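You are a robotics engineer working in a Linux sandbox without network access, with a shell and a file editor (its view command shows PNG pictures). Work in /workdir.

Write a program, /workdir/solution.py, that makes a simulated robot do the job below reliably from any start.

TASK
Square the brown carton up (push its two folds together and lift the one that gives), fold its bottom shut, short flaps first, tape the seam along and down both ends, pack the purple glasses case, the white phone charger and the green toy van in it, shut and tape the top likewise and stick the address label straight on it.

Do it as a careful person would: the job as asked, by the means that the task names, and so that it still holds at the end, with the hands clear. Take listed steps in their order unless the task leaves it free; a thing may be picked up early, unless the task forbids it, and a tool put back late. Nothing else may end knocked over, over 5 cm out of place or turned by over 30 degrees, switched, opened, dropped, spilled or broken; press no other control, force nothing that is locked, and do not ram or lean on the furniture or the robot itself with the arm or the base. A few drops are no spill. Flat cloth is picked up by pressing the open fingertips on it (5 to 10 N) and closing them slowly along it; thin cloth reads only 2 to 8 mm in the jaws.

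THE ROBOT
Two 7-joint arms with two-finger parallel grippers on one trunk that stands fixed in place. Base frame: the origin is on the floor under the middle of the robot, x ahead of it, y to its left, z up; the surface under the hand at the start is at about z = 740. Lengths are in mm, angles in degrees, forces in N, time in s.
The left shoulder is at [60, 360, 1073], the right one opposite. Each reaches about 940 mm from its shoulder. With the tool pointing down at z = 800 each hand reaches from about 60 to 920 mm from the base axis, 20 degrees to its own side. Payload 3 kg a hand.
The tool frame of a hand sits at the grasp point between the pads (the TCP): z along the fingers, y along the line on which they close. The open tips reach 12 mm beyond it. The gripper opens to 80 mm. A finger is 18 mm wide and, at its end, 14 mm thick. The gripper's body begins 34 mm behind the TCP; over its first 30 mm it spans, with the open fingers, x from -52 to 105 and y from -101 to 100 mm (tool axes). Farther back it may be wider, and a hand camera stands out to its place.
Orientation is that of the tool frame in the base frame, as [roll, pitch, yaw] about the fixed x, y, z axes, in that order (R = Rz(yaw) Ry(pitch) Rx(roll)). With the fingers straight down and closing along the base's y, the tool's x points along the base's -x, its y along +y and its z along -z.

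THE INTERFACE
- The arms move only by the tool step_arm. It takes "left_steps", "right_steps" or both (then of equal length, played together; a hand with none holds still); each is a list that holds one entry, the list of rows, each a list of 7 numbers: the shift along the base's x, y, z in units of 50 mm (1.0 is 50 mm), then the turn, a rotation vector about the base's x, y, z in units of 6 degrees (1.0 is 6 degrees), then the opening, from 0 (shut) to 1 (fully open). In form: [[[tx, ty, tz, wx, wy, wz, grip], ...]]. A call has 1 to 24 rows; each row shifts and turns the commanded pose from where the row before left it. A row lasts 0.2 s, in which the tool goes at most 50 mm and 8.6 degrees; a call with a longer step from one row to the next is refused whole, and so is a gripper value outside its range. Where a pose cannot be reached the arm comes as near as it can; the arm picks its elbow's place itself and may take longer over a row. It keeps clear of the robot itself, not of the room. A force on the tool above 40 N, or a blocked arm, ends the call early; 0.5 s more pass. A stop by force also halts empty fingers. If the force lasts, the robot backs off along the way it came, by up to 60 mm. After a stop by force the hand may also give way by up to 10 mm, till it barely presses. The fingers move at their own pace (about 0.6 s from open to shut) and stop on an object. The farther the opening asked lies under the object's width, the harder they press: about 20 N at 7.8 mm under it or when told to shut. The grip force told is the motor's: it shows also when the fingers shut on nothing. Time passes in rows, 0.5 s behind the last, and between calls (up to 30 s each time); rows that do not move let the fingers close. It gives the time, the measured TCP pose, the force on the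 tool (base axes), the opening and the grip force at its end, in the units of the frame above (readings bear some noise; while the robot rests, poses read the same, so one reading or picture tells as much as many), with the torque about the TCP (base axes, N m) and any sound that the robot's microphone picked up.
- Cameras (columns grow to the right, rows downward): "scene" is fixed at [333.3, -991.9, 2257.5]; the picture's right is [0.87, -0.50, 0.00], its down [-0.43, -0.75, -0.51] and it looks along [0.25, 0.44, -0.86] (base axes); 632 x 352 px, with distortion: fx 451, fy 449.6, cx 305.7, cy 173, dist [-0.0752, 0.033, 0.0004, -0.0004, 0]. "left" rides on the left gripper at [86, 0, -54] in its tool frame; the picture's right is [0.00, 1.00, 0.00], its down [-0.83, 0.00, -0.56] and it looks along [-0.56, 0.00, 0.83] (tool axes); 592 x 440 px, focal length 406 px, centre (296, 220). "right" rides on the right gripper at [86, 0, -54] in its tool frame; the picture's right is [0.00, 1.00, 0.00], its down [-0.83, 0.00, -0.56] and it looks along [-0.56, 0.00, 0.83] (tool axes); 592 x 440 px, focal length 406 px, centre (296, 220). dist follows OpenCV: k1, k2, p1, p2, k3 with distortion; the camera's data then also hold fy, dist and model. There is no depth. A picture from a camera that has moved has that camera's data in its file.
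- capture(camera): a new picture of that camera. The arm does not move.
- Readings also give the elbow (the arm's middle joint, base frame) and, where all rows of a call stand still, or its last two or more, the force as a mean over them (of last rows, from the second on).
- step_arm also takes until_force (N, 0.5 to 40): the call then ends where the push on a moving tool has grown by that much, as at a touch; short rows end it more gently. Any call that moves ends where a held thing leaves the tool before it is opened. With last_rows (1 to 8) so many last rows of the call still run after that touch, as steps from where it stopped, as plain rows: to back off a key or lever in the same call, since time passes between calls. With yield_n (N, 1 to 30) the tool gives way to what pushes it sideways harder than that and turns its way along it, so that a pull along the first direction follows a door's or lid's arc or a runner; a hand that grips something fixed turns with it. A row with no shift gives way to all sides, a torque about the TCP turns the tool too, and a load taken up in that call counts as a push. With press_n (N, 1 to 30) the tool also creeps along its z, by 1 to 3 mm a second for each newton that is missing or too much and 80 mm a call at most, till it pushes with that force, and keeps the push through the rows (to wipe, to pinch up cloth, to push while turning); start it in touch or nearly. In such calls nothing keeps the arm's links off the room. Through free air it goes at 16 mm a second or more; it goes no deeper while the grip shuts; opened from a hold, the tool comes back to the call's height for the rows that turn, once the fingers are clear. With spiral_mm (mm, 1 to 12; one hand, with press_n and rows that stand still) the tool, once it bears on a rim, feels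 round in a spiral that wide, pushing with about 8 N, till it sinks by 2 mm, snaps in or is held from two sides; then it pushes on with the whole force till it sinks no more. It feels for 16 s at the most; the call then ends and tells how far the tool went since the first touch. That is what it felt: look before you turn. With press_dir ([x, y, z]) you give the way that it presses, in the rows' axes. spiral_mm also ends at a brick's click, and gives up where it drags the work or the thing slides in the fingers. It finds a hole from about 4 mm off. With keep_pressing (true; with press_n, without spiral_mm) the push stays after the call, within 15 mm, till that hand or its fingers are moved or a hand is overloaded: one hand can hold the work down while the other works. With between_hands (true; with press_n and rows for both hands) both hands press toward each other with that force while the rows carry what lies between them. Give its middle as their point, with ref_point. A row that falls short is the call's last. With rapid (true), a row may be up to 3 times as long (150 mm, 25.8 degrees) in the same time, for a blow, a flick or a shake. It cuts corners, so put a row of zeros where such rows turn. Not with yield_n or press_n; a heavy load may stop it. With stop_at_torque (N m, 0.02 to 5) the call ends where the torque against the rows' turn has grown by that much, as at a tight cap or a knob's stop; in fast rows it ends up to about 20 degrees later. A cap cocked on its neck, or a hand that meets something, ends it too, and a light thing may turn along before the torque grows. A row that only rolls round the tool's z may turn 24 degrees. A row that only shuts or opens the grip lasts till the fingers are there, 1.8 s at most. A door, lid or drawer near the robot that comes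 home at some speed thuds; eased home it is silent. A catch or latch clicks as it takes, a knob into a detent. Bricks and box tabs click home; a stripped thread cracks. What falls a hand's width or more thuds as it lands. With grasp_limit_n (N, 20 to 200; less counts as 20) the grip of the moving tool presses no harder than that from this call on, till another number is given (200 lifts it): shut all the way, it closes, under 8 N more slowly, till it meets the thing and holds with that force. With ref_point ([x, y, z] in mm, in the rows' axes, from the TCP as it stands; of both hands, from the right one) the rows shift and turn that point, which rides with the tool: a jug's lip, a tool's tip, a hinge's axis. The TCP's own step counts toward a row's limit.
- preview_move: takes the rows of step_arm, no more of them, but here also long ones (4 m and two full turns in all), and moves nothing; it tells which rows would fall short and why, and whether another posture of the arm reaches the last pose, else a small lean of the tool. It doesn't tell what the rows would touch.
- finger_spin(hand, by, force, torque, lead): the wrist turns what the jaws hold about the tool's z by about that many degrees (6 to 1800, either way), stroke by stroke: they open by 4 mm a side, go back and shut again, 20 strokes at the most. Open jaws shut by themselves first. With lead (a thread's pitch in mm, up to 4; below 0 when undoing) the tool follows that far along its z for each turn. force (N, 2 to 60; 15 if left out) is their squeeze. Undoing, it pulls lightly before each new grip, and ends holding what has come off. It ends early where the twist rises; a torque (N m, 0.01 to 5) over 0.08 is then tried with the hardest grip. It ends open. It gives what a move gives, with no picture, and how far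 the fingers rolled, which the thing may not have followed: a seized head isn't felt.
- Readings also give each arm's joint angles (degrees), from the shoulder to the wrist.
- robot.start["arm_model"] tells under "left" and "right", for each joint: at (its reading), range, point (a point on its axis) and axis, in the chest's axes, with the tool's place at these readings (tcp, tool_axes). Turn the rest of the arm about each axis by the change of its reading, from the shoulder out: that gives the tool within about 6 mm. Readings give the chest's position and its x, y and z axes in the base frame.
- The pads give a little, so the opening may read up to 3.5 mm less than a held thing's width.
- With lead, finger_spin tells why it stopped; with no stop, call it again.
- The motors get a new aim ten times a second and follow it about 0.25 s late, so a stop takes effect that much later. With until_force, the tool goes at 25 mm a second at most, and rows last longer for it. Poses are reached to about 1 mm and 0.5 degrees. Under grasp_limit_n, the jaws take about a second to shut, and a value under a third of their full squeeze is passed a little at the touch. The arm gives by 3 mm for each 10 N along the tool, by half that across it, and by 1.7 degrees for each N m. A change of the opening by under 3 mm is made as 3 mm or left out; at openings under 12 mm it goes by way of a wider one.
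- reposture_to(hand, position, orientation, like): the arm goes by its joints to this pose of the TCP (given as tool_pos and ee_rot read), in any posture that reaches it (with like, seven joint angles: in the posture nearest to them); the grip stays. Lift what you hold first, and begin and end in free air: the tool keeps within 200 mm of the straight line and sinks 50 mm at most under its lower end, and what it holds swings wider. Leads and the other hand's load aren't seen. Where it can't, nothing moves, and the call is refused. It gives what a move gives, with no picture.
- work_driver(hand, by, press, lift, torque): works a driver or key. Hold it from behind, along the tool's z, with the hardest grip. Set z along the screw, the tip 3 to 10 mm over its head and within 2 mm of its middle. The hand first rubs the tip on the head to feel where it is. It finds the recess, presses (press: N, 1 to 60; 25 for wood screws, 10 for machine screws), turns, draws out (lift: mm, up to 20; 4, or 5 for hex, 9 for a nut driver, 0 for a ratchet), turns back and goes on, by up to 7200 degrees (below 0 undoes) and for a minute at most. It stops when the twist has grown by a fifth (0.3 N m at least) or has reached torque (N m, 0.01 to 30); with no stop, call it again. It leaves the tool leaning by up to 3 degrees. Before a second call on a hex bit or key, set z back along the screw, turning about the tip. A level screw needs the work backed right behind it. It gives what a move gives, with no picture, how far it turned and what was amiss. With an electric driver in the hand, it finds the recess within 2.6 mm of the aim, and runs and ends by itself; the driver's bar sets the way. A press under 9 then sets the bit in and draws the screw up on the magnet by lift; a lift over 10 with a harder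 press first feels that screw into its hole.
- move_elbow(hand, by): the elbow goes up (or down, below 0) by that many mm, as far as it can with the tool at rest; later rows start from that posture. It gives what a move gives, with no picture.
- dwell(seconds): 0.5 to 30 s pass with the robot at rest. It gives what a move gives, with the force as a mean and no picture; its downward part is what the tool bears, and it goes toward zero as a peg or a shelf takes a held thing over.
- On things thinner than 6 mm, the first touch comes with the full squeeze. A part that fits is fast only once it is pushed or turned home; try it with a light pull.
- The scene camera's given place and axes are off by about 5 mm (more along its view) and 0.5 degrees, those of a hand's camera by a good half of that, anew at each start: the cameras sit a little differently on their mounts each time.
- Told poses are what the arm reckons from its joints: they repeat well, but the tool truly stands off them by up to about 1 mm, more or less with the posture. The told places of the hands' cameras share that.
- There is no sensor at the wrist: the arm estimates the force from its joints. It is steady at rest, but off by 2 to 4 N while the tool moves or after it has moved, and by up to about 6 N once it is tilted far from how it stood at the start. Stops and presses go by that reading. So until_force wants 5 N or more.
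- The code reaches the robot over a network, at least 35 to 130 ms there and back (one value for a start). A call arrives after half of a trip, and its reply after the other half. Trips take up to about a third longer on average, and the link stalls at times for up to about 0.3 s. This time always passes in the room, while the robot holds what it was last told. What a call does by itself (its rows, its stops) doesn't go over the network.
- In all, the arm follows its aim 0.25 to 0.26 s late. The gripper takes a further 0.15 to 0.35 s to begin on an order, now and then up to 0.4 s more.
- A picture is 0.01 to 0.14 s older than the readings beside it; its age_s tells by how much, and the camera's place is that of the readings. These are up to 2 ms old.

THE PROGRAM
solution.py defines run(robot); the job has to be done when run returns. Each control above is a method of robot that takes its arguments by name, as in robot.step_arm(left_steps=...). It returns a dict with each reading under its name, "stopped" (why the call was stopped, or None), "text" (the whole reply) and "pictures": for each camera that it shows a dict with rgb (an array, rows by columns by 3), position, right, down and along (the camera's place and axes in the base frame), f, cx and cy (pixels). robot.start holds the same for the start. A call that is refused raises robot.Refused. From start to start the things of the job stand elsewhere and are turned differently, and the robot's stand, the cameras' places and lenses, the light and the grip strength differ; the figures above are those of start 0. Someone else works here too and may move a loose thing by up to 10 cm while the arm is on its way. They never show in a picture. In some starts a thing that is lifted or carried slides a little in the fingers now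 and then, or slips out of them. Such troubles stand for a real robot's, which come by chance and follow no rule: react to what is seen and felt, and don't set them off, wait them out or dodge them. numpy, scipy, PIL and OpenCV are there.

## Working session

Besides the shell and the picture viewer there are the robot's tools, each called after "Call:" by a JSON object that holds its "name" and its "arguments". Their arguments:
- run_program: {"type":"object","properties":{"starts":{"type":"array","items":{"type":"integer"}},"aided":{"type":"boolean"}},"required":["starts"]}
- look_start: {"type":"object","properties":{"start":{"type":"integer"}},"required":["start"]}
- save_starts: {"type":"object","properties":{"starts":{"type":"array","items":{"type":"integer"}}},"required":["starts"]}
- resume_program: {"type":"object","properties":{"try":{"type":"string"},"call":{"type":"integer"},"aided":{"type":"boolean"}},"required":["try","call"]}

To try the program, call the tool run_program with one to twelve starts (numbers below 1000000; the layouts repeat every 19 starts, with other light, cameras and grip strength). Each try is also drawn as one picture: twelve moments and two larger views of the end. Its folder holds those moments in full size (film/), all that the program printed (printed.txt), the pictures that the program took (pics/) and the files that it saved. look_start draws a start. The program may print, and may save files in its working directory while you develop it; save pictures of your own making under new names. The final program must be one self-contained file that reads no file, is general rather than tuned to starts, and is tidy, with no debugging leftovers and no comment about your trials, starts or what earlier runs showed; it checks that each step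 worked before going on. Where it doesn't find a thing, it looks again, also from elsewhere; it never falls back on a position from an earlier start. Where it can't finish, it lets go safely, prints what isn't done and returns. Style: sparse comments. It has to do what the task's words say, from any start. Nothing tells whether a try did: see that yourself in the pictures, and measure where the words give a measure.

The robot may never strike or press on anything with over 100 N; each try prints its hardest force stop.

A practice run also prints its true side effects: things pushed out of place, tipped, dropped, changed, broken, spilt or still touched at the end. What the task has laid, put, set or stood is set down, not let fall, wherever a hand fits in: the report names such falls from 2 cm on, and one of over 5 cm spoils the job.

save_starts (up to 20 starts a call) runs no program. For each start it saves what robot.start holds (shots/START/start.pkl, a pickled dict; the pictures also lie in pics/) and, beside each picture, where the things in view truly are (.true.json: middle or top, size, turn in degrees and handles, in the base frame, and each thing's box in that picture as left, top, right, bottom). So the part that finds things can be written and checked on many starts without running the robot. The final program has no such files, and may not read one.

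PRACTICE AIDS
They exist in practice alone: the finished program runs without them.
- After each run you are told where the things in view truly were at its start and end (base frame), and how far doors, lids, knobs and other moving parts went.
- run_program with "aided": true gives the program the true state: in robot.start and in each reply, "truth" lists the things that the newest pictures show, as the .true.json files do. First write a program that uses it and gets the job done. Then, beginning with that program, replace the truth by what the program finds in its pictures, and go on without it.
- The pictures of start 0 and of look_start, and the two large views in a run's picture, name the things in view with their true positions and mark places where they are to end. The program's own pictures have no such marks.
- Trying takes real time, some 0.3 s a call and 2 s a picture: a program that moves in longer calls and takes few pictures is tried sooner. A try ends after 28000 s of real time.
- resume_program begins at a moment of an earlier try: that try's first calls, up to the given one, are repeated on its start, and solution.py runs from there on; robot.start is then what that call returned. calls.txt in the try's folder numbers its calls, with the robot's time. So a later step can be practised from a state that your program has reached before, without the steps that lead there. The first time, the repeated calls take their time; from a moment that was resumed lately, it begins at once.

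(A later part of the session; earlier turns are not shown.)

```bash
cd /workdir; cat src/p2_vision.py
```

```text
# ---------------------------------------------------------------- seeing

CAMERA_PLACE = vec(86, 0, -54)
FINGER_MARKS = vec([59.8, 393], [532.2, 393])
FINGER_DEPTH = 85
FINGER_OUTLINE = np.int32([[0, 360], [60, 305], [160, 305], [165, 440], [0, 440]])
# hue from, to, saturation from, to, least value
COLOURS = {'table': (160, 212, .18, 1, .08), 'card': (12, 52, .24, 1, .12), 'white': (0, 360, 0, .17, .3),
           'purple': (235, 305, .28, 1, .08), 'green': (85, 160, .35, 1, .08), 'red': (-25, 14, .35, 1, .15)}


def sample(image, points):
    x, y = np.float32(points - .5).transpose(2, 0, 1)
    return cv2.remap(image, x, y, cv2.INTER_LINEAR, borderMode=cv2.BORDER_REPLICATE)


def finger_mark(grey, guess, side):
    """The apex of the V in which an open finger's white body meets its black pad."""
    spots = np.mgrid[-36:37, -36:37].reshape(2, -1).T + guess
    arms = [unit((side * .48, -.88)), unit((side * .46, .89))]
    normals = [side * np.sign(a[1]) * vec(a[1], -a[0]) for a in arms]
    contrast = []
    for a, n in zip(arms, normals):
        line = spots[:, None] + np.arange(6, 36, 2)[:, None] * a
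        contrast.append((sample(grey, line - 2 * n) - sample(grey, line + 2 * n)).mean(1))
    apex = spots[np.argmax(np.minimum(*contrast))]
    across, offsets = np.arange(-5, 5.01, .25), []
    for a, n in zip(arms, normals):
        profile = sample(grey, apex + np.arange(10, 32)[:, None, None] * a + across[:, None] * n).mean(0)
        edge = -np.diff(profile)
        edge = np.maximum(0, edge - .3 * edge.max())
        offsets.append(n @ apex + edge @ (across[1:] - .125) / edge.sum())
    return np.linalg.solve(normals, offsets)


def calibrate(picture):
    """A hand camera's shift and roll on its mount and its colour gains, from the open fingers."""
    rgb = np.float32(picture['rgb'])
    a, b = (finger_mark(rgb.mean(2), m, s) for m, s in zip(FINGER_MARKS, (1, -1)))
    middle = vec(picture['cx'], picture['cy'])
    depth = FINGER_DEPTH * np.ptp(FINGER_MARKS[:, 0]) / np.linalg.norm(b - a)
    roll = rot(Z, -heading(b - a))
    nominal = FINGER_DEPTH * np.r_[(FINGER_MARKS.mean(0) - middle) / picture['f'], 1]
    seen = depth * np.r_[((a + b) / 2 - middle) / picture['f'], 1]
    patch = np.mgrid[-3:4, -6:7].transpose(1, 2, 0)
    white = sample(rgb, np.vstack([patch + a - (10, 0), patch + b + (10, 0)])).mean((0, 1))
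    return nominal - roll @ seen, roll, white.mean() / white


class View:
    """A picture of a hand camera, taken with open fingers."""

    def __init__(self, picture, calibration):
        shift, roll, gains = calibration
        axes = np.column_stack([picture['right'], picture['down'], picture['along']])
        self.place, self.axes = vec(picture['position']) + axes @ shift, axes @ roll
        self.f, self.middle = picture['f'], vec(picture['cx'], picture['cy'])
        rgb = cv2.GaussianBlur(np.float32(picture['rgb'] * gains / 255), (0, 0), .8)
        self.hsv = cv2.cvtColor(rgb, cv2.COLOR_RGB2HSV).transpose(2, 0, 1)
        self.known = np.ones(rgb.shape[:2], np.uint8)
        cv2.fillPoly(self.known, [FINGER_OUTLINE], 0)
        self.known &= self.known[:, ::-1]
        self.masks = {}

    def mask(self, colours):
        if colours not in self.masks:
            h, s, v = self.hsv
            m = np.zeros(h.shape, bool)
            for h0, h1, s0, s1, v0 in (COLOURS[c] for c in colours.split()):
                m |= ((h - h0) % 360 <= h1 - h0) & (s >= s0) & (s <= s1) & (v >= v0)
            m = cv2.morphologyEx(np.uint8(m), cv2.MORPH_CLOSE, np.ones((5, 5)))
            self.masks[colours] = m & self.known
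        return self.masks[colours]

    def project(self, points):
        d = (points - self.place) @ self.axes
        return self.middle + self.f * d[..., :2] / np.maximum(d[..., 2:], 20)

    def hit(self, pixels, z):
        d = np.c_[(vec(pixels) + .5 - self.middle) / self.f, np.ones(len(pixels))] @ self.axes.T
        return self.place + d * (z - self.place[2]) / np.minimum(d[:, 2:], -.05)

    def shows(self, points):
        """The share of these points that lies within the picture."""
        return np.mean(np.all(np.abs(self.project(points) - self.middle) < self.middle, axis=1))

    def overlap(self, parts, colours, ring=0):
        """Counts the seen pixels, and those of that colour, in the outline of convex parts and in a ring round it."""
        outlines = [self.project(part) - .5 for part in parts]
        corners = np.vstack(outlines)
        x0, y0 = np.maximum(corners.min(0) - ring - 1, 0).astype(int)
        x1, y1 = np.minimum(corners.max(0) + ring + 2, self.known.shape[::-1]).astype(int)
        if x1 <= x0 or y1 <= y0:
            return np.zeros(4)
        drawn = np.zeros((y1 - y0, x1 - x0), np.uint8)
        for outline in outlines:
            cv2.fillConvexPoly(drawn, cv2.convexHull(np.int32(np.round((outline - (x0, y0)) * 16))), 1, shift=4)
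        known, mask = self.known[y0:y1, x0:x1], self.mask(colours)[y0:y1, x0:x1]
        rim = cv2.dilate(drawn, np.ones((2 * ring + 1,) * 2)) - drawn if ring else drawn[:1, :1]
        return vec([cv2.countNonZero(a & b) if a.shape == b.shape else 0 for a in (drawn, rim) for b in (known, mask)])

    def seeds(self, colours, z, width):
        """Middles of the patches of that colour that are about so wide, as points at the height z."""
        room = cv2.distanceTransform(self.mask(colours), cv2.DIST_L2, 5)
        found = []
        for _ in range(30):
            _, r, _, pixel = cv2.minMaxLoc(room)
            if r < 4:
                break
            point = self.hit([pixel], z)[0]
            if .25 < r * ((point - self.place) @ self.axes[:, 2]) / self.f / width < .95:
                found.append(point)
            cv2.circle(room, pixel, int(1.5 * r), 0, -1)
        return found

    def table(self):
        """The outline of the part of the table that is seen."""
        m = cv2.morphologyEx(self.mask('table'), cv2.MORPH_OPEN, np.ones((9, 9)))
        outline = max(cv2.findContours(m, cv2.RETR_EXTERNAL, cv2.CHAIN_APPROX_SIMPLE)[0], key=cv2.contourArea)
        return self.hit(outline[:, 0], TABLE)[:, :2]


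def inside(outline, p):
    return cv2.pointPolygonTest(outline, (float(p[0]), float(p[1])), True)


def block(xs, ys, zs):
    return vec(list(itertools.product(xs, ys, zs)))


def rounded(length, width, r, zs, x=0, y=0):
    return vec([(x + np.sign(cos(a)) * (length / 2 - r) + r * cos(a), y + np.sign(sin(a)) * (width / 2 - r) + r * sin(a), z)
                for a in range(9, 360, 18) for z in zs])


class Shape:
    """A thing's looks. Its pose is x, y, turn and whatever else build takes."""

    def __init__(self, name, colours, build, height, width, turns, extra=()):
        self.name, self.colours, self.build = name, colours, build
        self.height, self.width, self.turns, self.extra = height, width, turns, extra

    def parts(self, pose):
        c, s = cos(pose[2]), sin(pose[2])
        turn = vec([c, s, 0], [-s, c, 0], Z)
        return [part @ turn + at(pose, TABLE) for part in self.build(*pose[3:])]

    def score(self, views, pose):
        """Near 1 where the colour fills the outline and ends there."""
        parts = self.parts(pose)
        area, filled, rim, spilt = sum(v.overlap(parts, self.colours, 4) for v in views)
        if area < 300 or max(v.shows(np.vstack(parts)) for v in views) < .35:
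            return 0
        return filled / area - spilt / max(rim, 1)

    def fit(self, views, pose, scale=12):
        def misfit(q):
            area, filled, _, _ = sum(v.overlap(self.parts(q), self.colours) for v in views)
            return area - 2 * filled

        pose = vec(pose)
        for s in (scale, 3):
            simplex = np.vstack([pose, pose + np.diag([s, s, s * .6] + [s * .6] * (len(pose) - 3))])
            pose = minimize(misfit, pose, method='Nelder-Mead',
                            options={'initial_simplex': simplex, 'xatol': .15, 'fatol': np.inf, 'maxfev': 350}).x
        return self.score(views, pose), pose

    def search(self, views, table, near=None):
        """The best fit: at the pose near if it fits there, else anywhere on the table."""
        fits = [] if near is None else [self.fit(views, near)]
        if fits and fits[0][0] > .8:
            return fits[0]
        extra = self.extra if near is None else near[3:]
        spots = [p for v in views for p in v.seeds(self.colours, TABLE + self.height, self.width)
                 if inside(table, p) > 15 and p[0] < 1000]
        guesses = [np.r_[p[:2], a, extra] for p in spots for a in self.turns]
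        guesses.sort(key=lambda q: -self.score(views, q))
        return max(fits + [self.fit(views, q) for q in guesses[:5]], key=lambda f: f[0], default=(0, None))


# The carton: lengths between its creases, its board, and its pivots' heights when it stands on its flaps or its bottom.
LONG, SHORT, BOARD, FLAP = 240, 170, 3.5, 86
HALF_LONG, HALF_SHORT = (LONG + BOARD) / 2, (SHORT + BOARD) / 2
HIGH_RIM, LOW_RIM = TABLE + 182.5, TABLE + 98.5


def tube(shear):
    """The four walls with their flaps unfolded: along the long walls, across them, along the creases."""
    a, b = vec(LONG / 2, 0, 0), SHORT / 2 * level(shear)
    corners = [-a - b, a - b, a + b, b - a]
    walls = []
    for i, (p, q) in enumerate(zip(corners, corners[1:] + corners[:1])):
        along = unit(q - p)
        out, half = BOARD * np.cross(along, Z), 132.5 if i % 2 else 136
        walls.append(vec([c + o + w * Z for c in (p + along, q - along) for o in (0, out) for w in (-half, half)]))
    return walls


def lying(shear):
    lift = BOARD + SHORT / 2 * sin(shear)
    return [wall[:, (0, 2, 1)] + lift * Z for wall in tube(shear)]


def standing(shear):
    return [wall + 136 * Z for wall in tube(shear)]


def box(rim, long_flaps=(90, 90), short_flaps=(90, 90)):
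    """The squared carton, seam along x, with its upper flaps folded in by these angles."""
    h = rim - TABLE
    parts = [block((-123.5, 123.5), (-88.5, 88.5), (0, h + BOARD))]
    for s, a, b in zip((1, -1), long_flaps, short_flaps):
        parts.append(vec([(x, s * (HALF_SHORT - r * sin(a)), h + BOARD + r * cos(a)) for x in (-119, 119) for r in (0, FLAP)]))
        parts.append(vec([(s * (HALF_LONG - r * sin(b)), y, h + r * cos(b)) for y in (-84, 84) for r in (0, FLAP)]))
    return parts


def rigid(*parts):
    return lambda: parts


HALF_TURN, FULL_TURN, ABOUT_X = range(0, 180, 20), range(0, 360, 20), range(-30, 31, 15)
LYING = Shape('carton', 'card', lying, 12, 272, range(-135, -44, 15), (2,))
STANDING = Shape('carton', 'card', standing, 136, 200, range(-120, -59, 15), (27,))
BOTTOM_UP = Shape('carton', 'card', lambda a, b: box(HIGH_RIM, (a, b)), 186, 177, ABOUT_X, (47, 47))
OPEN_BOX = Shape('carton', 'card', lambda a, b, c, d: box(LOW_RIM, (a, b), (c, d)), 140, 200, ABOUT_X, (0, 0, 0, 0))
SHUT_BOX = Shape('carton', 'card', lambda a, b: box(LOW_RIM, (a, b)), 102, 177, ABOUT_X, (47, 47))
GUN = Shape('tape gun', 'red', rigid(rounded(72, 72, 36, (57,)), rounded(132, 21.5, 6, (16, 43), -120.5, -27)),
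            57, 72, range(-180, 180, 6))
LABEL = Shape('label', 'white', rigid(block((-57.3, 57.3), (-38.3, 38.3), (75,))), 75, 76, range(-80, 81, 20))
STUCK_LABEL = Shape('label', 'white', rigid(block((-57.3, 57.3), (-38.3, 38.3), (104,))), 104, 76, range(-80, 81, 20))
CASE = Shape('glasses case', 'purple', rigid(np.vstack([rounded(152, 52.7, 14, (9, 28.5)), rounded(142, 43, 9, (0, 36))])),
             18, 55, HALF_TURN)
CHARGER = Shape('charger', 'white', rigid(np.vstack([rounded(54, 46, 6, (5, 25)), rounded(50, 42, 4, (2, 28))])),
                14, 55, HALF_TURN)
VAN = Shape('toy van', 'white green', rigid(block((-42, 42), (-18, 18), (6, 20)), block((-42, 26), (-17, 17), (20, 38))),
            20, 45, FULL_TURN)
```

```bash
cd /workdir; cat src/p3_plan.py; cat src/dbg.py; cat src/mk.py
```

```text
# ---------------------------------------------------------------- room for the hands

def grid(spacing, *spans):
    return block(*(np.linspace(a, b, int(np.ceil(abs(b - a) / spacing)) + 1) for a, b in spans))


FINGER = np.vstack([grid(10, (-9, 9), (0, 14), (-8, 12)), grid(13, (-10, 10), (0, 25), (-34, -22))])
BODY = np.vstack([grid(20, (-20, 20), (-102, 102), (-100, -34)), grid(18, (-52, -28), (-17, 17), (-78, -42)),
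                  grid(16, (76, 108), (-16, 16), (-77, -45)), grid(30, (-44, 44), (-44, 44), (-198, -108))])


def hand_points(p, R, gap):
    finger = FINGER + gap / 2 * Y
    return np.vstack([finger, finger * (1, -1, 1), BODY]) @ R.T + p


def placed(points, pose):
    return points @ rot(Z, pose[2]).T + at(pose, TABLE)


# Rounded blocks in a thing's own frame: x, y, length, width, bottom, top, corner radius.
BULK = {'tape gun': [(0, 0, 110, 110, 0, 58, 55), (-121, -27, 132, 22, 0, 44, 5), (-60, -14, 50, 52, 0, 12, 0),
                     (68, -40, 105, 68, 0, 55, 12)],
        'label': [(26, 0, 120, 118, 0, 75, 4), (-38, 0, 38, 76, 71, 77, 0)],
        'flat carton': [(0, 0, 414, 272, 0, 13, 0)],
        'open carton': [(0, 0, 256, 320, 0, 190, 0)],
        'glasses case': [(0, 0, 152, 54, 0, 36, 14)],
        'charger': [(0, 0, 54, 46, 0, 28, 6), (0, 0, 84, 16, 8, 20, 0)],
        'toy van': [(0, 0, 88, 39, 0, 38, 2)]}


def clearance(points, things):
    """The least distance of the points from things given as {name: pose}."""
    least = 99.0
    for name, pose in things.items():
        local = (points - at(pose, TABLE)) @ rot(Z, pose[2])
        for x, y, length, width, bottom, top, r in BULK[name]:
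            d = np.abs(local - (x, y, (top + bottom) / 2)) - (length / 2 - r, width / 2 - r, (top - bottom) / 2)
            side = np.hypot(*np.maximum(d[:, :2], 0).T) + np.minimum(d[:, :2].max(1), 0) - r
            apart = np.hypot(np.maximum(side, 0), np.maximum(d[:, 2], 0)) + np.minimum(np.maximum(side, d[:, 2]), 0)
            least = min(least, apart.min())
    return least


class Item:
    """A thing to pack: its size, the height of the grip and the grip's offsets from its middle, the packing one first."""
    LEAN = 25

    def __init__(self, shape, length, width, height, grip, offsets):
        self.shape, self.name = shape, shape.name
        self.width, self.grip, self.offsets = width, grip, offsets
        self.gap = width + 22
        self.top = grid(20, (-length / 2, length / 2), (-width / 2, width / 2), (height, height))

    def grasp(self, pose, lean, offset):
        d = level(pose[2])
        return at(pose, TABLE + self.grip) + offset * d, down(d, lean)

    def hover(self, pose, lean):
        p, R = self.grasp(pose, lean, 0)
        return p + R @ vec(30, 0, -130), R

    def room(self, pose, lean, offset, others):
        p, R = self.grasp(pose, lean, offset)
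        limits = (reach_left('left', p, R), reach_left('left', *self.hover(pose, lean)),
                  172 - abs(azimuth('left', R) - MID_AZIMUTH['left']))
        points = np.vstack([hand_points(p, R, self.gap), placed(self.top, pose)])
        return min(*limits, clearance(np.vstack([points - k * R[:, 2] for k in (0, 25, 55)]), others))

    def best_grasp(self, pose, others, packing, facing=180):
        """The room round the best grasp, and the pose as that grasp faces it, its lean and its offset."""
        options = []
        for turn, lean, offset in itertools.product((0, 180), (self.LEAN,) if packing else (self.LEAN, 10, 0, -12, -22),
                                                    self.offsets[:1] if packing else self.offsets):
            q = vec(pose[0], pose[1], pose[2] + turn)
            room = self.room(q, lean, offset, others)
            effort = (abs(azimuth('left', down(level(q[2]))) - facing) + 3 * abs(lean - self.LEAN)
                      + 5 * abs(offset - self.offsets[0]))
            options.append((min(room, 13) - effort / 100, room, q, lean, offset))
        return max(options, key=lambda o: o[0])[1:]

    def best_spot(self, pose, lean, offset, others, table, least_y):
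        """A free place to the left of least_y from which it can be taken for packing."""
        spots = []
        for x, y, turn in itertools.product(range(560, 870, 15), np.arange(least_y + 25, 460, 15), range(90, 271, 45)):
            q = vec(x, y, turn)
            top = placed(self.top, q)
            room = min(top[:, 1].min() - least_y + 10, min(inside(table, c) for c in top[[0, len(top) // 2, -1]]) - 30)
            if room > 0:
                apart = clearance(top, others)
                effort = np.hypot(x - pose[0], y - pose[1]) + abs(turn - azimuth('left', down(level(pose[2])))) / 2
                spots.append((min(room, apart - 20, 10) + min(apart, 70) / 10 - effort / 60, q))
        spots.sort(key=lambda s: -s[0])

        def merit(spot):
            room = min(self.room(spot[1], lean, offset, others), self.best_grasp(spot[1], others, True)[0])
            return spot[0] + 2 * min(room, 10)

        if not spots:
            raise Trouble(f'there is no room to put the {self.name} aside')
        return max(spots[:80], key=merit)[1]


ITEMS = (Item(CHARGER, 84, 46, 28, 25, (0, -8, 8)), Item(VAN, 88, 38, 38, 32, (0, -12, 12)),
         Item(CASE, 152, 53, 36, 29, (10, -10, 28, -28, 45, -45)))


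def folds(pose, shear=None):
    """The left and right folds of the lying carton, as they stand or with the right one lifted, and its long axis."""
    u = level(pose[2])
    left = at(pose, TABLE + BOARD) - (LONG + SHORT * cos(pose[3])) / 2 * u
    shear = pose[3] if shear is None else shear
    return left, left + (LONG + SHORT * cos(shear)) * u + SHORT * sin(shear) * Z, u


def on_folds(pose, shear=None, squeeze=0, lean=8):
    """Both hands' poses with their fingertips' edges against the folds."""
    left, right, u = folds(pose, shear)
    corner, Rl, Rr = vec(-9, 0, 12), down(-u, -lean), down(u, -8)
    return (left + squeeze * u + max(0, lean - 8) * .05 * Z - Rl @ corner, Rl, 60), (right - squeeze * u - Rr @ corner, Rr, 60)


def room_to_open(pose, others, near_edge):
    left, right, u = folds(pose)
    w = np.cross(Z, u)
    hands = [*on_folds(pose, squeeze=-10), on_folds(pose, lean=21)[0]]
    room = min(clearance(np.vstack([hand_points(*h) for h in hands]), others),
               clearance(placed(grid(25, (-207, 207), (-136, 136), (8, 8)), pose), others) - 3)
    reach = [reach_left(h, p + rise * Z, R) for h, (p, R, _) in zip(HANDS, hands) for rise in (0, 150)]
    support = min((fold - 50 * w)[0] for fold in (left, right)) - near_edge
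    return min(room, *reach, support + 15, (left + 270 * u - 170 * w)[0] - 480)


def best_place_to_open(pose, others, near_edge):
    def merit(shift):
        q = pose + np.r_[shift, 0, 0]
        return min(room_to_open(q, others, near_edge), 16) - np.hypot(*shift) / 25

    return pose + np.r_[max(itertools.product(range(-150, 31, 10), range(-40, 181, 10)), key=merit), 0, 0]

# ==== DEV ONLY ====
import pickle, json, sys, base64, traceback, builtins, time
np.set_printoptions(precision=1, suppress=True, linewidth=200)
DBG = {'calls': 0, 'truth': {}, 'pics': 0}
def log(*a):
    with open('log.txt', 'a') as f: builtins.print(*a, file=f)
class Spy:
    def __init__(s, r): s._r = r; s.start = r.start; s.Refused = r.Refused; s._t(r.start)
    def _t(s, o):
        t = o.get('truth') or []
        if isinstance(t, dict): t = t['things']
        if t: DBG['truth'] = {x['name']: x for x in t}
        DBG['last'] = o
    def __getattr__(s, n):
        def f(**k):
            DBG['calls'] += 1
            o = getattr(s._r, n)(**k); s._t(o)
            if n == 'capture':
                p = o['pictures'][k['camera']]; name = 'v%03d%s' % (DBG['calls'], k['camera'][0])
                cv2.imwrite(name + '.png', p['rgb'][..., ::-1])
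                json.dump({**{a: np.asarray(v).tolist() for a, v in p.items() if a != 'rgb'}, 'truth': DBG['truth']}, open(name + '.json', 'w'))
            elif n == 'step_arm':
                fr = sys._getframe(1)
                while isinstance(fr.f_locals.get('self'), Arms): fr = fr.f_back
                odd = [l for l in o['text'].split('\n') if l and not l.startswith(('left_', 'right_', 'right j', 'left j', 'chest', 'clock', 'stops so far'))]
                hs = ' '.join('%s %s F%s g%.0f' % (h[0].upper(), ','.join('%.0f' % x for x in o[h + '_tool_pos']), ','.join('%.0f' % x for x in o[h + '_ft_force']), o[h + '_finger_gap']) for h in HANDS if h + '_steps' in k)
                log('%d t%.0f %s:%d' % (DBG['calls'], o['clock'], fr.f_code.co_name, fr.f_lineno - JOBLINE), hs, angles(), ' '.join(odd)[:150])
            return o
        return f
def angles():
    T = DBG['truth']; s = ' '.join(''.join(w[0] for w in n.split()[2:]) + '%.0f' % t['now'] for n, t in sorted(T.items()) if 'now' in t and (abs(t['now']) > 2.5 and ('flap' in n or 'left wall' in n)))
    return '|' + s + ' ' + carton()
def carton():
    T = DBG['truth']
    for e in ('bottom', 'top'):
        for a, b in (('front', 'back'), ('left', 'right')):
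            A_, B_ = T.get(f'brown carton {a} {e} flap'), T.get(f'brown carton {b} {e} flap')
            if A_ and B_:
                c = (vec(A_['pivot']) + vec(B_['pivot'])) / 2
                return '@%.0f,%.0f,%.0f %s%.0f' % (*c, e[0] + a[0], wrap(heading(A_['axis']), 180))
    return ''
TRUE = {'glasses case': 'purple glasses case', 'charger': 'white phone charger', 'toy van': 'green toy van', 'label': 'address label', 'tape gun': 'red tape gun'}
_search = Shape.search
def search(self, views, table, near=None):
    t0 = time.process_time(); s, q = _search(self, views, table, near); t = DBG['truth'].get(TRUE.get(self.name))
    log('   see', self.name, '%.2f' % s, q, 'true', (t['centre'], t['yaw'], t.get('tilt')) if t else angles(), '%.1fs' % (time.process_time() - t0))
    return s, q
Shape.search = search
def run(robot):
    robot = Spy(robot); job = Job(robot); steps = job.steps(); first = 0
    if STATES:
        key = min(STATES, key=lambda k: np.abs(vec(k) - np.r_[robot.start['clock'], robot.start['left_tool_pos'], robot.start['right_tool_pos']]).sum())
        st = pickle.loads(base64.b64decode(STATES[key])); first = st.pop('next'); DBG['calls'] = st.pop('calls')
        job.arms.aim, job.arms.grip = st.pop('aim'), st.pop('grip')
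        st['holding'] = {h: next(x for x in (*ITEMS, GUN, LABEL, BOTTOM_UP) if x.name == n) for h, n in st['holding'].items()}
        job.__dict__.update(st)
    names = [s.__name__ for _, s in steps]
    if isinstance(first, str): first = names.index(first)
    for i in range(first, len(steps)):
        log('==', names[i])
        try:
            steps[i][1]()
        except Exception as why:
            log('FAILED', traceback.format_exc()[-700:] if not isinstance(why, Trouble) else why); builtins.print('FAILED', names[i], why)
            for c in ('scene', 'left', 'right'): robot.capture(camera=c)
            if LETGO: job.let_go()
            return
        if SHOTS: robot.capture(camera='scene')
        st = {k: v for k, v in job.__dict__.items() if k not in ('robot', 'arms')}
        st.update(holding={h: x.name for h, x in job.holding.items()}, aim=job.arms.aim, grip=job.arms.grip, next=names[i + 1] if i + 1 < len(names) else len(names), calls=DBG['calls'])
        o = job.arms.now
        pickle.dump(((o['clock'], *o['left_tool_pos'], *o['right_tool_pos']), st), open(f'st_{names[i]}.pkl', 'wb'))
        log('== done', names[i], 'call', DBG['calls'], 'site', job.site, 'edge', job.near_edge)
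        if names[i] == STOP: return
    builtins.print('ALL DONE')
"""mk.py final | mk.py dev [stop=NAME] [from=RUNGLOB:STAGE] [shots] [letgo]"""
import sys,glob,pickle,base64,py_compile
P=['p1_base','p2_vision','p3_plan','p4_job']
parts=[open(f'/workdir/src/{p}.py').read() for p in P]; s=''.join(parts)
if sys.argv[1]=='dev':
    o=dict((a.split('=')+[1])[:2] for a in sys.argv[2:]); ST={}
    if 'from' in o:
        g,n=o['from'].split(':')
        for f in sorted(glob.glob(f'/workdir/runs/{g}*/st_{n}.pkl')):
            k,st=pickle.load(open(f,'rb')); ST[k]=base64.b64encode(pickle.dumps(st)).decode(); print(f,'call',st['calls'])
        assert ST
    s+=f"\nSTATES={ST!r}\nSTOP={o.get('stop')!r}\nSHOTS={'shots' in o}\nLETGO={'letgo' in o}\nJOBLINE={sum(p.count(chr(10)) for p in parts[:3])}\n"+open('/workdir/src/dbg.py').read()
    if 'extra' in o: s+=open(o['extra']).read()
open('/workdir/solution.py','w').write(s); py_compile.compile('/workdir/solution.py',doraise=True)
```

```bash
cd /workdir; sed -n 1,330p src/p4_job.py
```

```text
# ---------------------------------------------------------------- the job

# The tape gun: where it is held and where its roller is, from the hub of its roll; x toward its nose.
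GUN_GRIP, GUN_ROLLER, GUN_HANDLE = vec(-74, -27, 29), vec(107.5, -61, 29), 22
SIDE = {'left': 1, 'right': -1}
LOOKOUTS = ({'left': (536, 110, 1176), 'right': (536, -430, 1176)}, {'left': (600, -40, 1100), 'right': (600, -600, 1100)},
            {'left': (600, 270, 1100), 'right': (600, -250, 1100)})


def on_flap(hinge, out, angle, camera, r=66, gap=None, lean=0):
    """Fingers astride a flap that stands up from its hinge, bent outward by the angle."""
    d = Z * cos(angle) + out * sin(angle)
    return hinge + r * d, frame(-d * cos(lean) - camera * sin(lean), camera), gap


def on_short_flaps(middle, shear, turn=0, bends=(0, 0), lift=0, r=66, gap=None):
    """Both hands astride the short bottom flaps of the standing carton."""
    G = rot(Z, turn - max(0, shear - 90) / 2)
    out, along = G @ level(shear), G @ level(shear + 90)
    return [on_flap(at(middle, HIGH_RIM + lift) + s * (LONG / 2 * G @ Y + BOARD / 2 * out - 28 * along),
                    s * out, bend, s * along, r, gap) for s, bend in zip((1, -1), bends)]


class Job:
    def __init__(self, robot):
        self.robot, self.arms = robot, Arms(robot)
        self.calibration, self.pose = {}, {}
        self.table = self.near_edge = self.site = None
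        self.holding = {}

    # ------------------------------------------------------------ looking

    def view(self, h):
        picture = self.robot.capture(camera=h)['pictures'][h]
        if h not in self.calibration:
            self.calibration[h] = calibrate(picture)
        return View(picture, self.calibration[h])

    def look_from(self, poses, over=None):
        self.arms.go(**{h: self.arms.path(h, p, R, 80, over) + [(None, None, 80, 2)] for h, (p, R, *_) in poses.items()})
        return [self.view(h) for h in poses]

    def find(self, shape, views):
        score, pose = shape.search(views, self.table, self.pose.get(shape.name))
        if score > .68:
            self.pose[shape.name] = pose
        return score > .68

    def hunt(self, shape):
        for places in LOOKOUTS:
            if self.find(shape, self.look_from({h: (p, DOWN) for h, p in places.items() if h not in self.holding}, 1100)):
                return
        raise Trouble(f'the {shape.name} is not to be seen')

    def close_in(self, shape, hover, over=None):
        """Looks at a thing from the poses that hover gives for its pose, till it is where it was expected."""
        for _ in range(5):
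            before = self.pose[shape.name]
            if not self.find(shape, self.look_from(hover(before), over)):
                self.hunt(shape)
                continue
            change = self.pose[shape.name] - before
            if np.hypot(*change[:2]) < 20 and abs(wrap(change[2], 180)) < 15:
                return self.pose[shape.name]
        raise Trouble(f'the {shape.name} could not be located')

    def watch(self, shape, top, hands=HANDS, apart=150):
        """Looks at the carton from above its sides; gives its middle on the table and its axes."""
        def hover(pose):
            return {h: (at(pose, top + 240) + vec(-30, SIDE[h] * apart, 0), down(SIDE[h] * Y, 5)) for h in hands}

        pose = self.close_in(shape, hover, top + 60)
        return at(pose, 0), rot(Z, pose[2])

    def others(self, *skip, **carton):
        things = {name: pose for name, pose in self.pose.items() if name in BULK and name not in skip}
        return {**things, **{kind + ' carton': pose for kind, pose in carton.items()}}

    def survey(self):
        views = self.look_from({h: (p, DOWN) for h, p in LOOKOUTS[0].items()})
        self.table = cv2.convexHull(np.float32(np.vstack([v.table() for v in views])))
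        for shape in (LYING, GUN, LABEL, CASE, VAN, CHARGER):
            if not self.find(shape, views):
                self.hunt(shape)
        self.near_edge = next(x for x in range(400, 800) if inside(self.table, (x, -150)) > 0)
        label = self.pose['label']
        beside = min(label[1] - k * sin(label[2]) for k in (57, 200))
        self.site = vec(max(640, self.near_edge + 88), np.clip(beside - 160, -205, -130), 0)

    # ------------------------------------------------------------ carrying things

    def lower(self, h, p, margin=10):
        self.arms.move(h, (p + margin * Z,), step=25)
        return self.arms.move(h, (p - 8 * Z,), step=5, until_force=6)

    def holds(self, h, width):
        return abs(self.arms.gap(h) - width + 1) < 5

    def pick(self, item, others, packing, over):
        """Takes an item in the left hand and gives its pose, the lean and the offset; None where there is no room."""
        a = self.arms

        def plan(pose):
            return item.best_grasp(pose, others, packing, azimuth('left', a.R('left')))

        for _ in range(4):
            pose = self.close_in(item.shape, lambda q: {'left': item.hover(*plan(q)[1:3])}, over)
            room, pose, lean, offset = plan(pose)
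            if room < (3 if packing else -2):
                return None
            p, R = item.grasp(pose, lean, offset)
            a.travel('left', p - 60 * R[:, 2], R, item.gap)
            if not a.move('left', (p - 35 * R[:, 2],), step=20, until_force=12) and not a.move('left', (p,), until_force=12):
                a.shut('left')
            if self.holds('left', item.width):
                self.holding['left'] = item
                a.move('left', (p - 55 * R[:, 2],), step=15)
                if self.holds('left', item.width):
                    return pose, lean, offset
                del self.holding['left']
            a.move('left', (None, None, item.gap, 4), (p - 80 * R[:, 2],), step=20)
        raise Trouble(f'the {item.name} could not be picked up')

    def release(self, h, gap, by=60):
        self.arms.back_off(h, by, gap)
        self.holding.pop(h, None)

    def park(self, item, others, least_y, over):
        grasp = self.pick(item, others, False, over)
        if grasp is None:
            return False
        pose, lean, offset = grasp
        planned = {**others, 'open carton': self.site}
        spot = item.best_spot(pose, lean, offset, planned, self.table, least_y)
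        p, R = item.grasp(spot, lean, offset)
        self.arms.travel('left', p - 55 * R[:, 2], R, over=over)
        self.lower('left', p)
        self.release('left', item.gap)
        self.pose[item.name] = spot
        return True

    def clear_table(self):
        """Puts the things to pack out of the way of the work on the carton."""
        carton = self.pose['carton']
        goal = best_place_to_open(carton, self.others(*(item.name for item in ITEMS)), self.near_edge)
        least_y = max(folds(goal)[0][1] + 145, self.site[1] + 215)
        for _ in range(3):
            left = [item for item in ITEMS if placed(item.top, self.pose[item.name])[:, 1].min() < least_y - 5]
            if not left:
                return
            for item in sorted(left, key=lambda item: -self.pose[item.name][1]):
                self.park(item, self.others(item.name, flat=carton), least_y, TABLE + 130)
        raise Trouble('the table could not be cleared')

    # ------------------------------------------------------------ squaring the carton up

    def look_at_folds(self):
        return self.close_in(LYING, lambda q: {h: (at(p, TABLE + 190), R) for h, (p, R, _) in zip(HANDS, on_folds(q, squeeze=-10))},
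                             TABLE + 150)

    def drag(self, goal):
        """Slides the flat carton under the right hand's fingertips."""
        a = self.arms

        def hover(q):
            return {'right': (at(q, TABLE + 330) - 110 * X, DOWN)}

        a.travel('left', vec(560, 200, 1050), down(Y), 80, TABLE + 190)
        pose = self.close_in(LYING, hover, TABLE + 150)
        a.travel('right', at(pose, TABLE + 45), down(level(pose[2] - 90)))
        a.move('right', (at(pose, TABLE + 20),), until_force=6)
        a.move('right', (None, None, None, 6), press_n=12)
        a.sync()
        a.move('right', (a.p('right') + at(goal - pose, 0) * 1.05,), step=8, press_n=12)
        a.sync()
        a.move('right', (at(a.p('right'), TABLE + 150),), step=25)
        self.pose['carton'] = goal

    def open_carton(self):
        a = self.arms
        for _ in range(6):
            pose = self.pose['carton']
            if room_to_open(pose, self.others(), self.near_edge) < 6:
                goal = best_place_to_open(pose, self.others(), self.near_edge)
                if np.hypot(*(goal - pose)[:2]) > 12:
                    self.drag(goal)
            pose = self.look_at_folds()
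            if room_to_open(pose, self.others(), self.near_edge) < 2:
                continue
            pose[3] = max(pose[3], 2) if pose[3] > 5 else 2
            a.both([[(p + 40 * Z, R, gap) for p, R, gap in on_folds(pose, squeeze=-10)]])
            a.both([on_folds(pose, squeeze=-10)], step=15)
            a.both([on_folds(pose, squeeze=15 if pose[3] < 6 else 6)], step=4)
            a.both([on_folds(pose, *s) for s in ((6, 15), (10, 13), (15, 9), (20, 7)) if s[0] > pose[3]], step=3)
            rise = (30, 5, 12), (40, 4, 15), (50, 3, 19), (60, 3, 21), (67, 3, 21)
            fall = (55, 2, 21), (40, 1, 20), (28, 0, 18), (21, -3, 14), (17, -8, 10), (17, -20, 8)
            a.both([on_folds(pose, *s) for s in rise + fall], step=9)
            self.pose['carton'] = pose + np.r_[at(level(pose[2]) * SHORT / 2 * (cos(18) - cos(pose[3])), 0), 18 - pose[3]]
            if self.look_at_folds()[3] > 13:
                return
        raise Trouble('the carton did not open')

    def stand_up(self):
        """Takes the upper bottom flap, stands the carton on its top flaps and brings it to the site."""
        a = self.arms
        pose = self.pose['carton']
        left, _, u = folds(pose)
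        w = np.cross(Z, u)
        hinge = left + (SHORT * cos(pose[3]) + 110) * u + (SHORT * sin(pose[3]) + 2) * Z - 50 * w

        def pitched(angle):
            return frame(w * cos(angle) - Z * sin(angle), u)

        R = pitched(45)
        p = hinge - 54 * w + (4 + max(0, 18 - pose[3]) * 2) * Z
        a.go(left=a.path('left', self.site + vec(-60, 400, 1150), down(Y, 5), 80, 1000),
             right=a.path('right', p - 50 * w + 80 * Z, R, 50, p[2] + 130) + [(p - 45 * w,)])
        a.move('right', (p,), step=10)
        a.move('right', (hinge - 72 * R[:, 2], R, 0, 5), (None, None, 0, 4), step=10)
        if not self.holds('right', 6.5):
            raise Trouble('the fingers missed the bottom flap')
        end, way = hinge + 15 * w - 30 * u, []
        for r in (20, 45, 60, 75, 90):
            R = pitched(max(r, 45))
            height = TABLE + 2 + 185 * sin(r) + 66 * cos(r) + (8 if r < 90 else 25)
            way.append((at(hinge + (end - hinge) * r / 90, height) - 70 * R[:, 2], R))
        a.move('right', *way, step=20, turn=5)
        middle = self.upright_site()
        grip = middle + SHORT / 2 * level(28 - 90) + vec(BOARD / 2, 10, HIGH_RIM + BOARD + 66)
        a.move('right', (grip + 28 * Z, down(-Y)), step=20, turn=4)
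        a.move('right', (grip + 14 * Z,), step=20)
        a.move('right', (grip - 16 * Z,), step=5, until_force=6)
        a.back_off('right', 70, 30)
        self.pose['carton'] = np.r_[middle[:2], -90, 27]

    def upright_site(self):
        return vec(max(self.site[0], self.near_edge + 108), self.site[1], 0)

    def square(self):
        """Shears the standing carton past square by its short flaps, so that it stays square."""
        a = self.arms
        for _ in range(3):
            self.watch(STANDING, HIGH_RIM + FLAP, apart=210)
            pose = self.pose['carton']
            turn, shear = pose[2] + 90, pose[3]
            a.go(**{h: a.path(h, *w) for h, w in zip(HANDS, on_short_flaps(pose, shear, turn, r=135, gap=44))})
            a.both([on_short_flaps(pose, shear, turn)], step=25)
            a.shut(*HANDS)
            if all(self.holds(h, 5) for h in HANDS):
                break
            a.both([[(None, None, 44, 4)] * 2, on_short_flaps(pose, shear, turn, r=135)], step=25)
        else:
            raise Trouble('the fingers missed the short flaps')
        middle, start = self.upright_site(), at(pose, 0)
        way = [on_short_flaps(start + (middle - start) * k, shear + (90 - shear) * k, turn * (1 - k), (6, 6), 4)
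               for k in np.linspace(0, 1, 5)]
        way += [on_short_flaps(middle, s, 0, (6, 6), 4) for s in (105, 120, 135, 120, 105, 90.5)]
        way += [on_short_flaps(middle, 90.5, 0, bends) for bends in ((6, 6), (25, 20), (48, 35), (70, 45), (50, 22), (30, 0))]
        a.both(way, step=12, turn=5)
        if not all(self.holds(h, 5) for h in HANDS):
            raise Trouble('a short flap slipped out of the fingers')

    # ------------------------------------------------------------ folding

    def tuck(self, h, hinge, out, R, deepest):
        """Bends a short flap that stands between the fingers inward, past flat, so that it stays down."""
        def pushing(angle, r, lean=0):
            G = rot(np.cross(out, Z), lean)
            contact = hinge + r * (Z * cos(angle) - out * sin(angle)) + BOARD / 2 * (out * cos(angle) + Z * sin(angle))
            return contact + G @ (12 * Z - out * (20 if angle <= 90 else 14)), G @ R, 40 if angle <= 90 else 0

        past = [pushing(*s) for s in ((100, 41), (115, 41), (128, 42), (145, 42), (160, 42, 8), (171, 44, 15)) if s[0] <= deepest]
        self.arms.move(h, (*pushing(8, 54), 4), *(pushing(angle, 54) for angle in (20, 40, 60, 75, 90)), step=8)
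        self.arms.move(h, (*pushing(93, 41), 5), *past, step=6, turn=4)
        self.arms.move(h, *past[::-1], (hinge - 54 * out + 52 * Z,), (hinge - 20 * out + 130 * Z,), step=15)

    def fold_bottom_short_flaps(self):
        """Tucks each short flap while the other hand steadies the carton, then turns the seam to run along x."""
        a = self.arms
        middle = at(self.upright_site(), HIGH_RIM)
        hinge = middle + vec(-28, -HALF_LONG, 0)
        a.move('right', (hinge + vec(0, 8, 66), down(X), 16, 3))
        self.tuck('right', hinge, -Y, down(X), 171)
        near = middle + vec(-HALF_SHORT, 0, BOARD)
        a.move('right', *(on_flap(near - 95 * Y, -X, 0, -Y, r, 40, 25) for r in (130, 68)), (None, None, 0, 6), step=30)
        if not self.holds('right', 5):
            raise Trouble('the fingers missed the near flap')
        hinge = middle + vec(28, HALF_LONG, 0)
        a.move('left', *(on_short_flaps(middle, 90, 0, (bend, 0))[0] for bend in (15, 0)), step=12)
        a.move('left', (hinge + vec(0, -8, 66), DOWN, 16, 3))
        self.tuck('left', hinge, Y, DOWN, 171)
        a.move('left', (self.site + vec(-20, 260, 1060), down(Y), 40))
        a.move('right', (None, None, 36, 4), on_flap(near, -X, 0, -Y), (None, None, 0, 6), step=25)
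        way = []
        for turn in range(0, 91, 15):
            G, c = rot(Z, turn), middle + (at(self.site, HIGH_RIM) - middle) * turn / 90
            way.append(on_flap(c + G @ vec(-HALF_SHORT, 0, BOARD + (2 if turn < 90 else 0)), -G @ X, 0, -G @ Y))
        a.move('right', *way, step=15, turn=5)
        if not self.holds('right', 5):
            raise Trouble('the near flap slipped out of the fingers')

    def fold_long_flaps(self, middle, G, starts, shift=0):
        """Folds the left flap while the right hand holds the carton, then the right flap."""
        a = self.arms

        def pushing(h, angle, r, back=0):
            out = SIDE[h] * G @ Y
            R = down(out, -30)
            contact = (middle + BOARD * Z + HALF_SHORT * out + (shift if h == 'left' else 0) * G @ X
                       + r * (Z * cos(angle) - out * sin(angle)) + BOARD / 2 * (out * cos(angle) + Z * sin(angle)))
            return contact + back * out - R @ vec(-9 if angle < 60 else 9, 0, 12), R, 50

        arc = (-25, 76), (0, 72), (20, 66), (40, 60), (59, 56), (75, 40), (90, 40)
        for h, start in zip(HANDS, starts):
            if h == 'right':
                a.back_off(h, 70, max(30, a.gap(h)))
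            lead = []
            if start < -20:
                p, R, gap = pushing(h, start, FLAP)
                lead = [(p + 18 * R[:, 2] + k * SIDE[h] * G @ Y, R, gap) for k in (16, 0)]
            p, R, gap = lead[0] if lead else pushing(h, *arc[0])
            a.travel(h, at(p, middle[2] + 130) + 15 * SIDE[h] * G @ Y, R, gap)
            a.move(h, (p,), step=25)
            a.move(h, *lead[1:], *(pushing(h, *s) for s in arc), step=9)
            a.move(h, (a.p(h) - 3 * Z,))
        a.both([[pushing(h, *s) for h in HANDS] for s in ((75, 40), (59, 56), (40, 66), (30, 110))], step=15)

    def fold_bottom_long_flaps(self):
```

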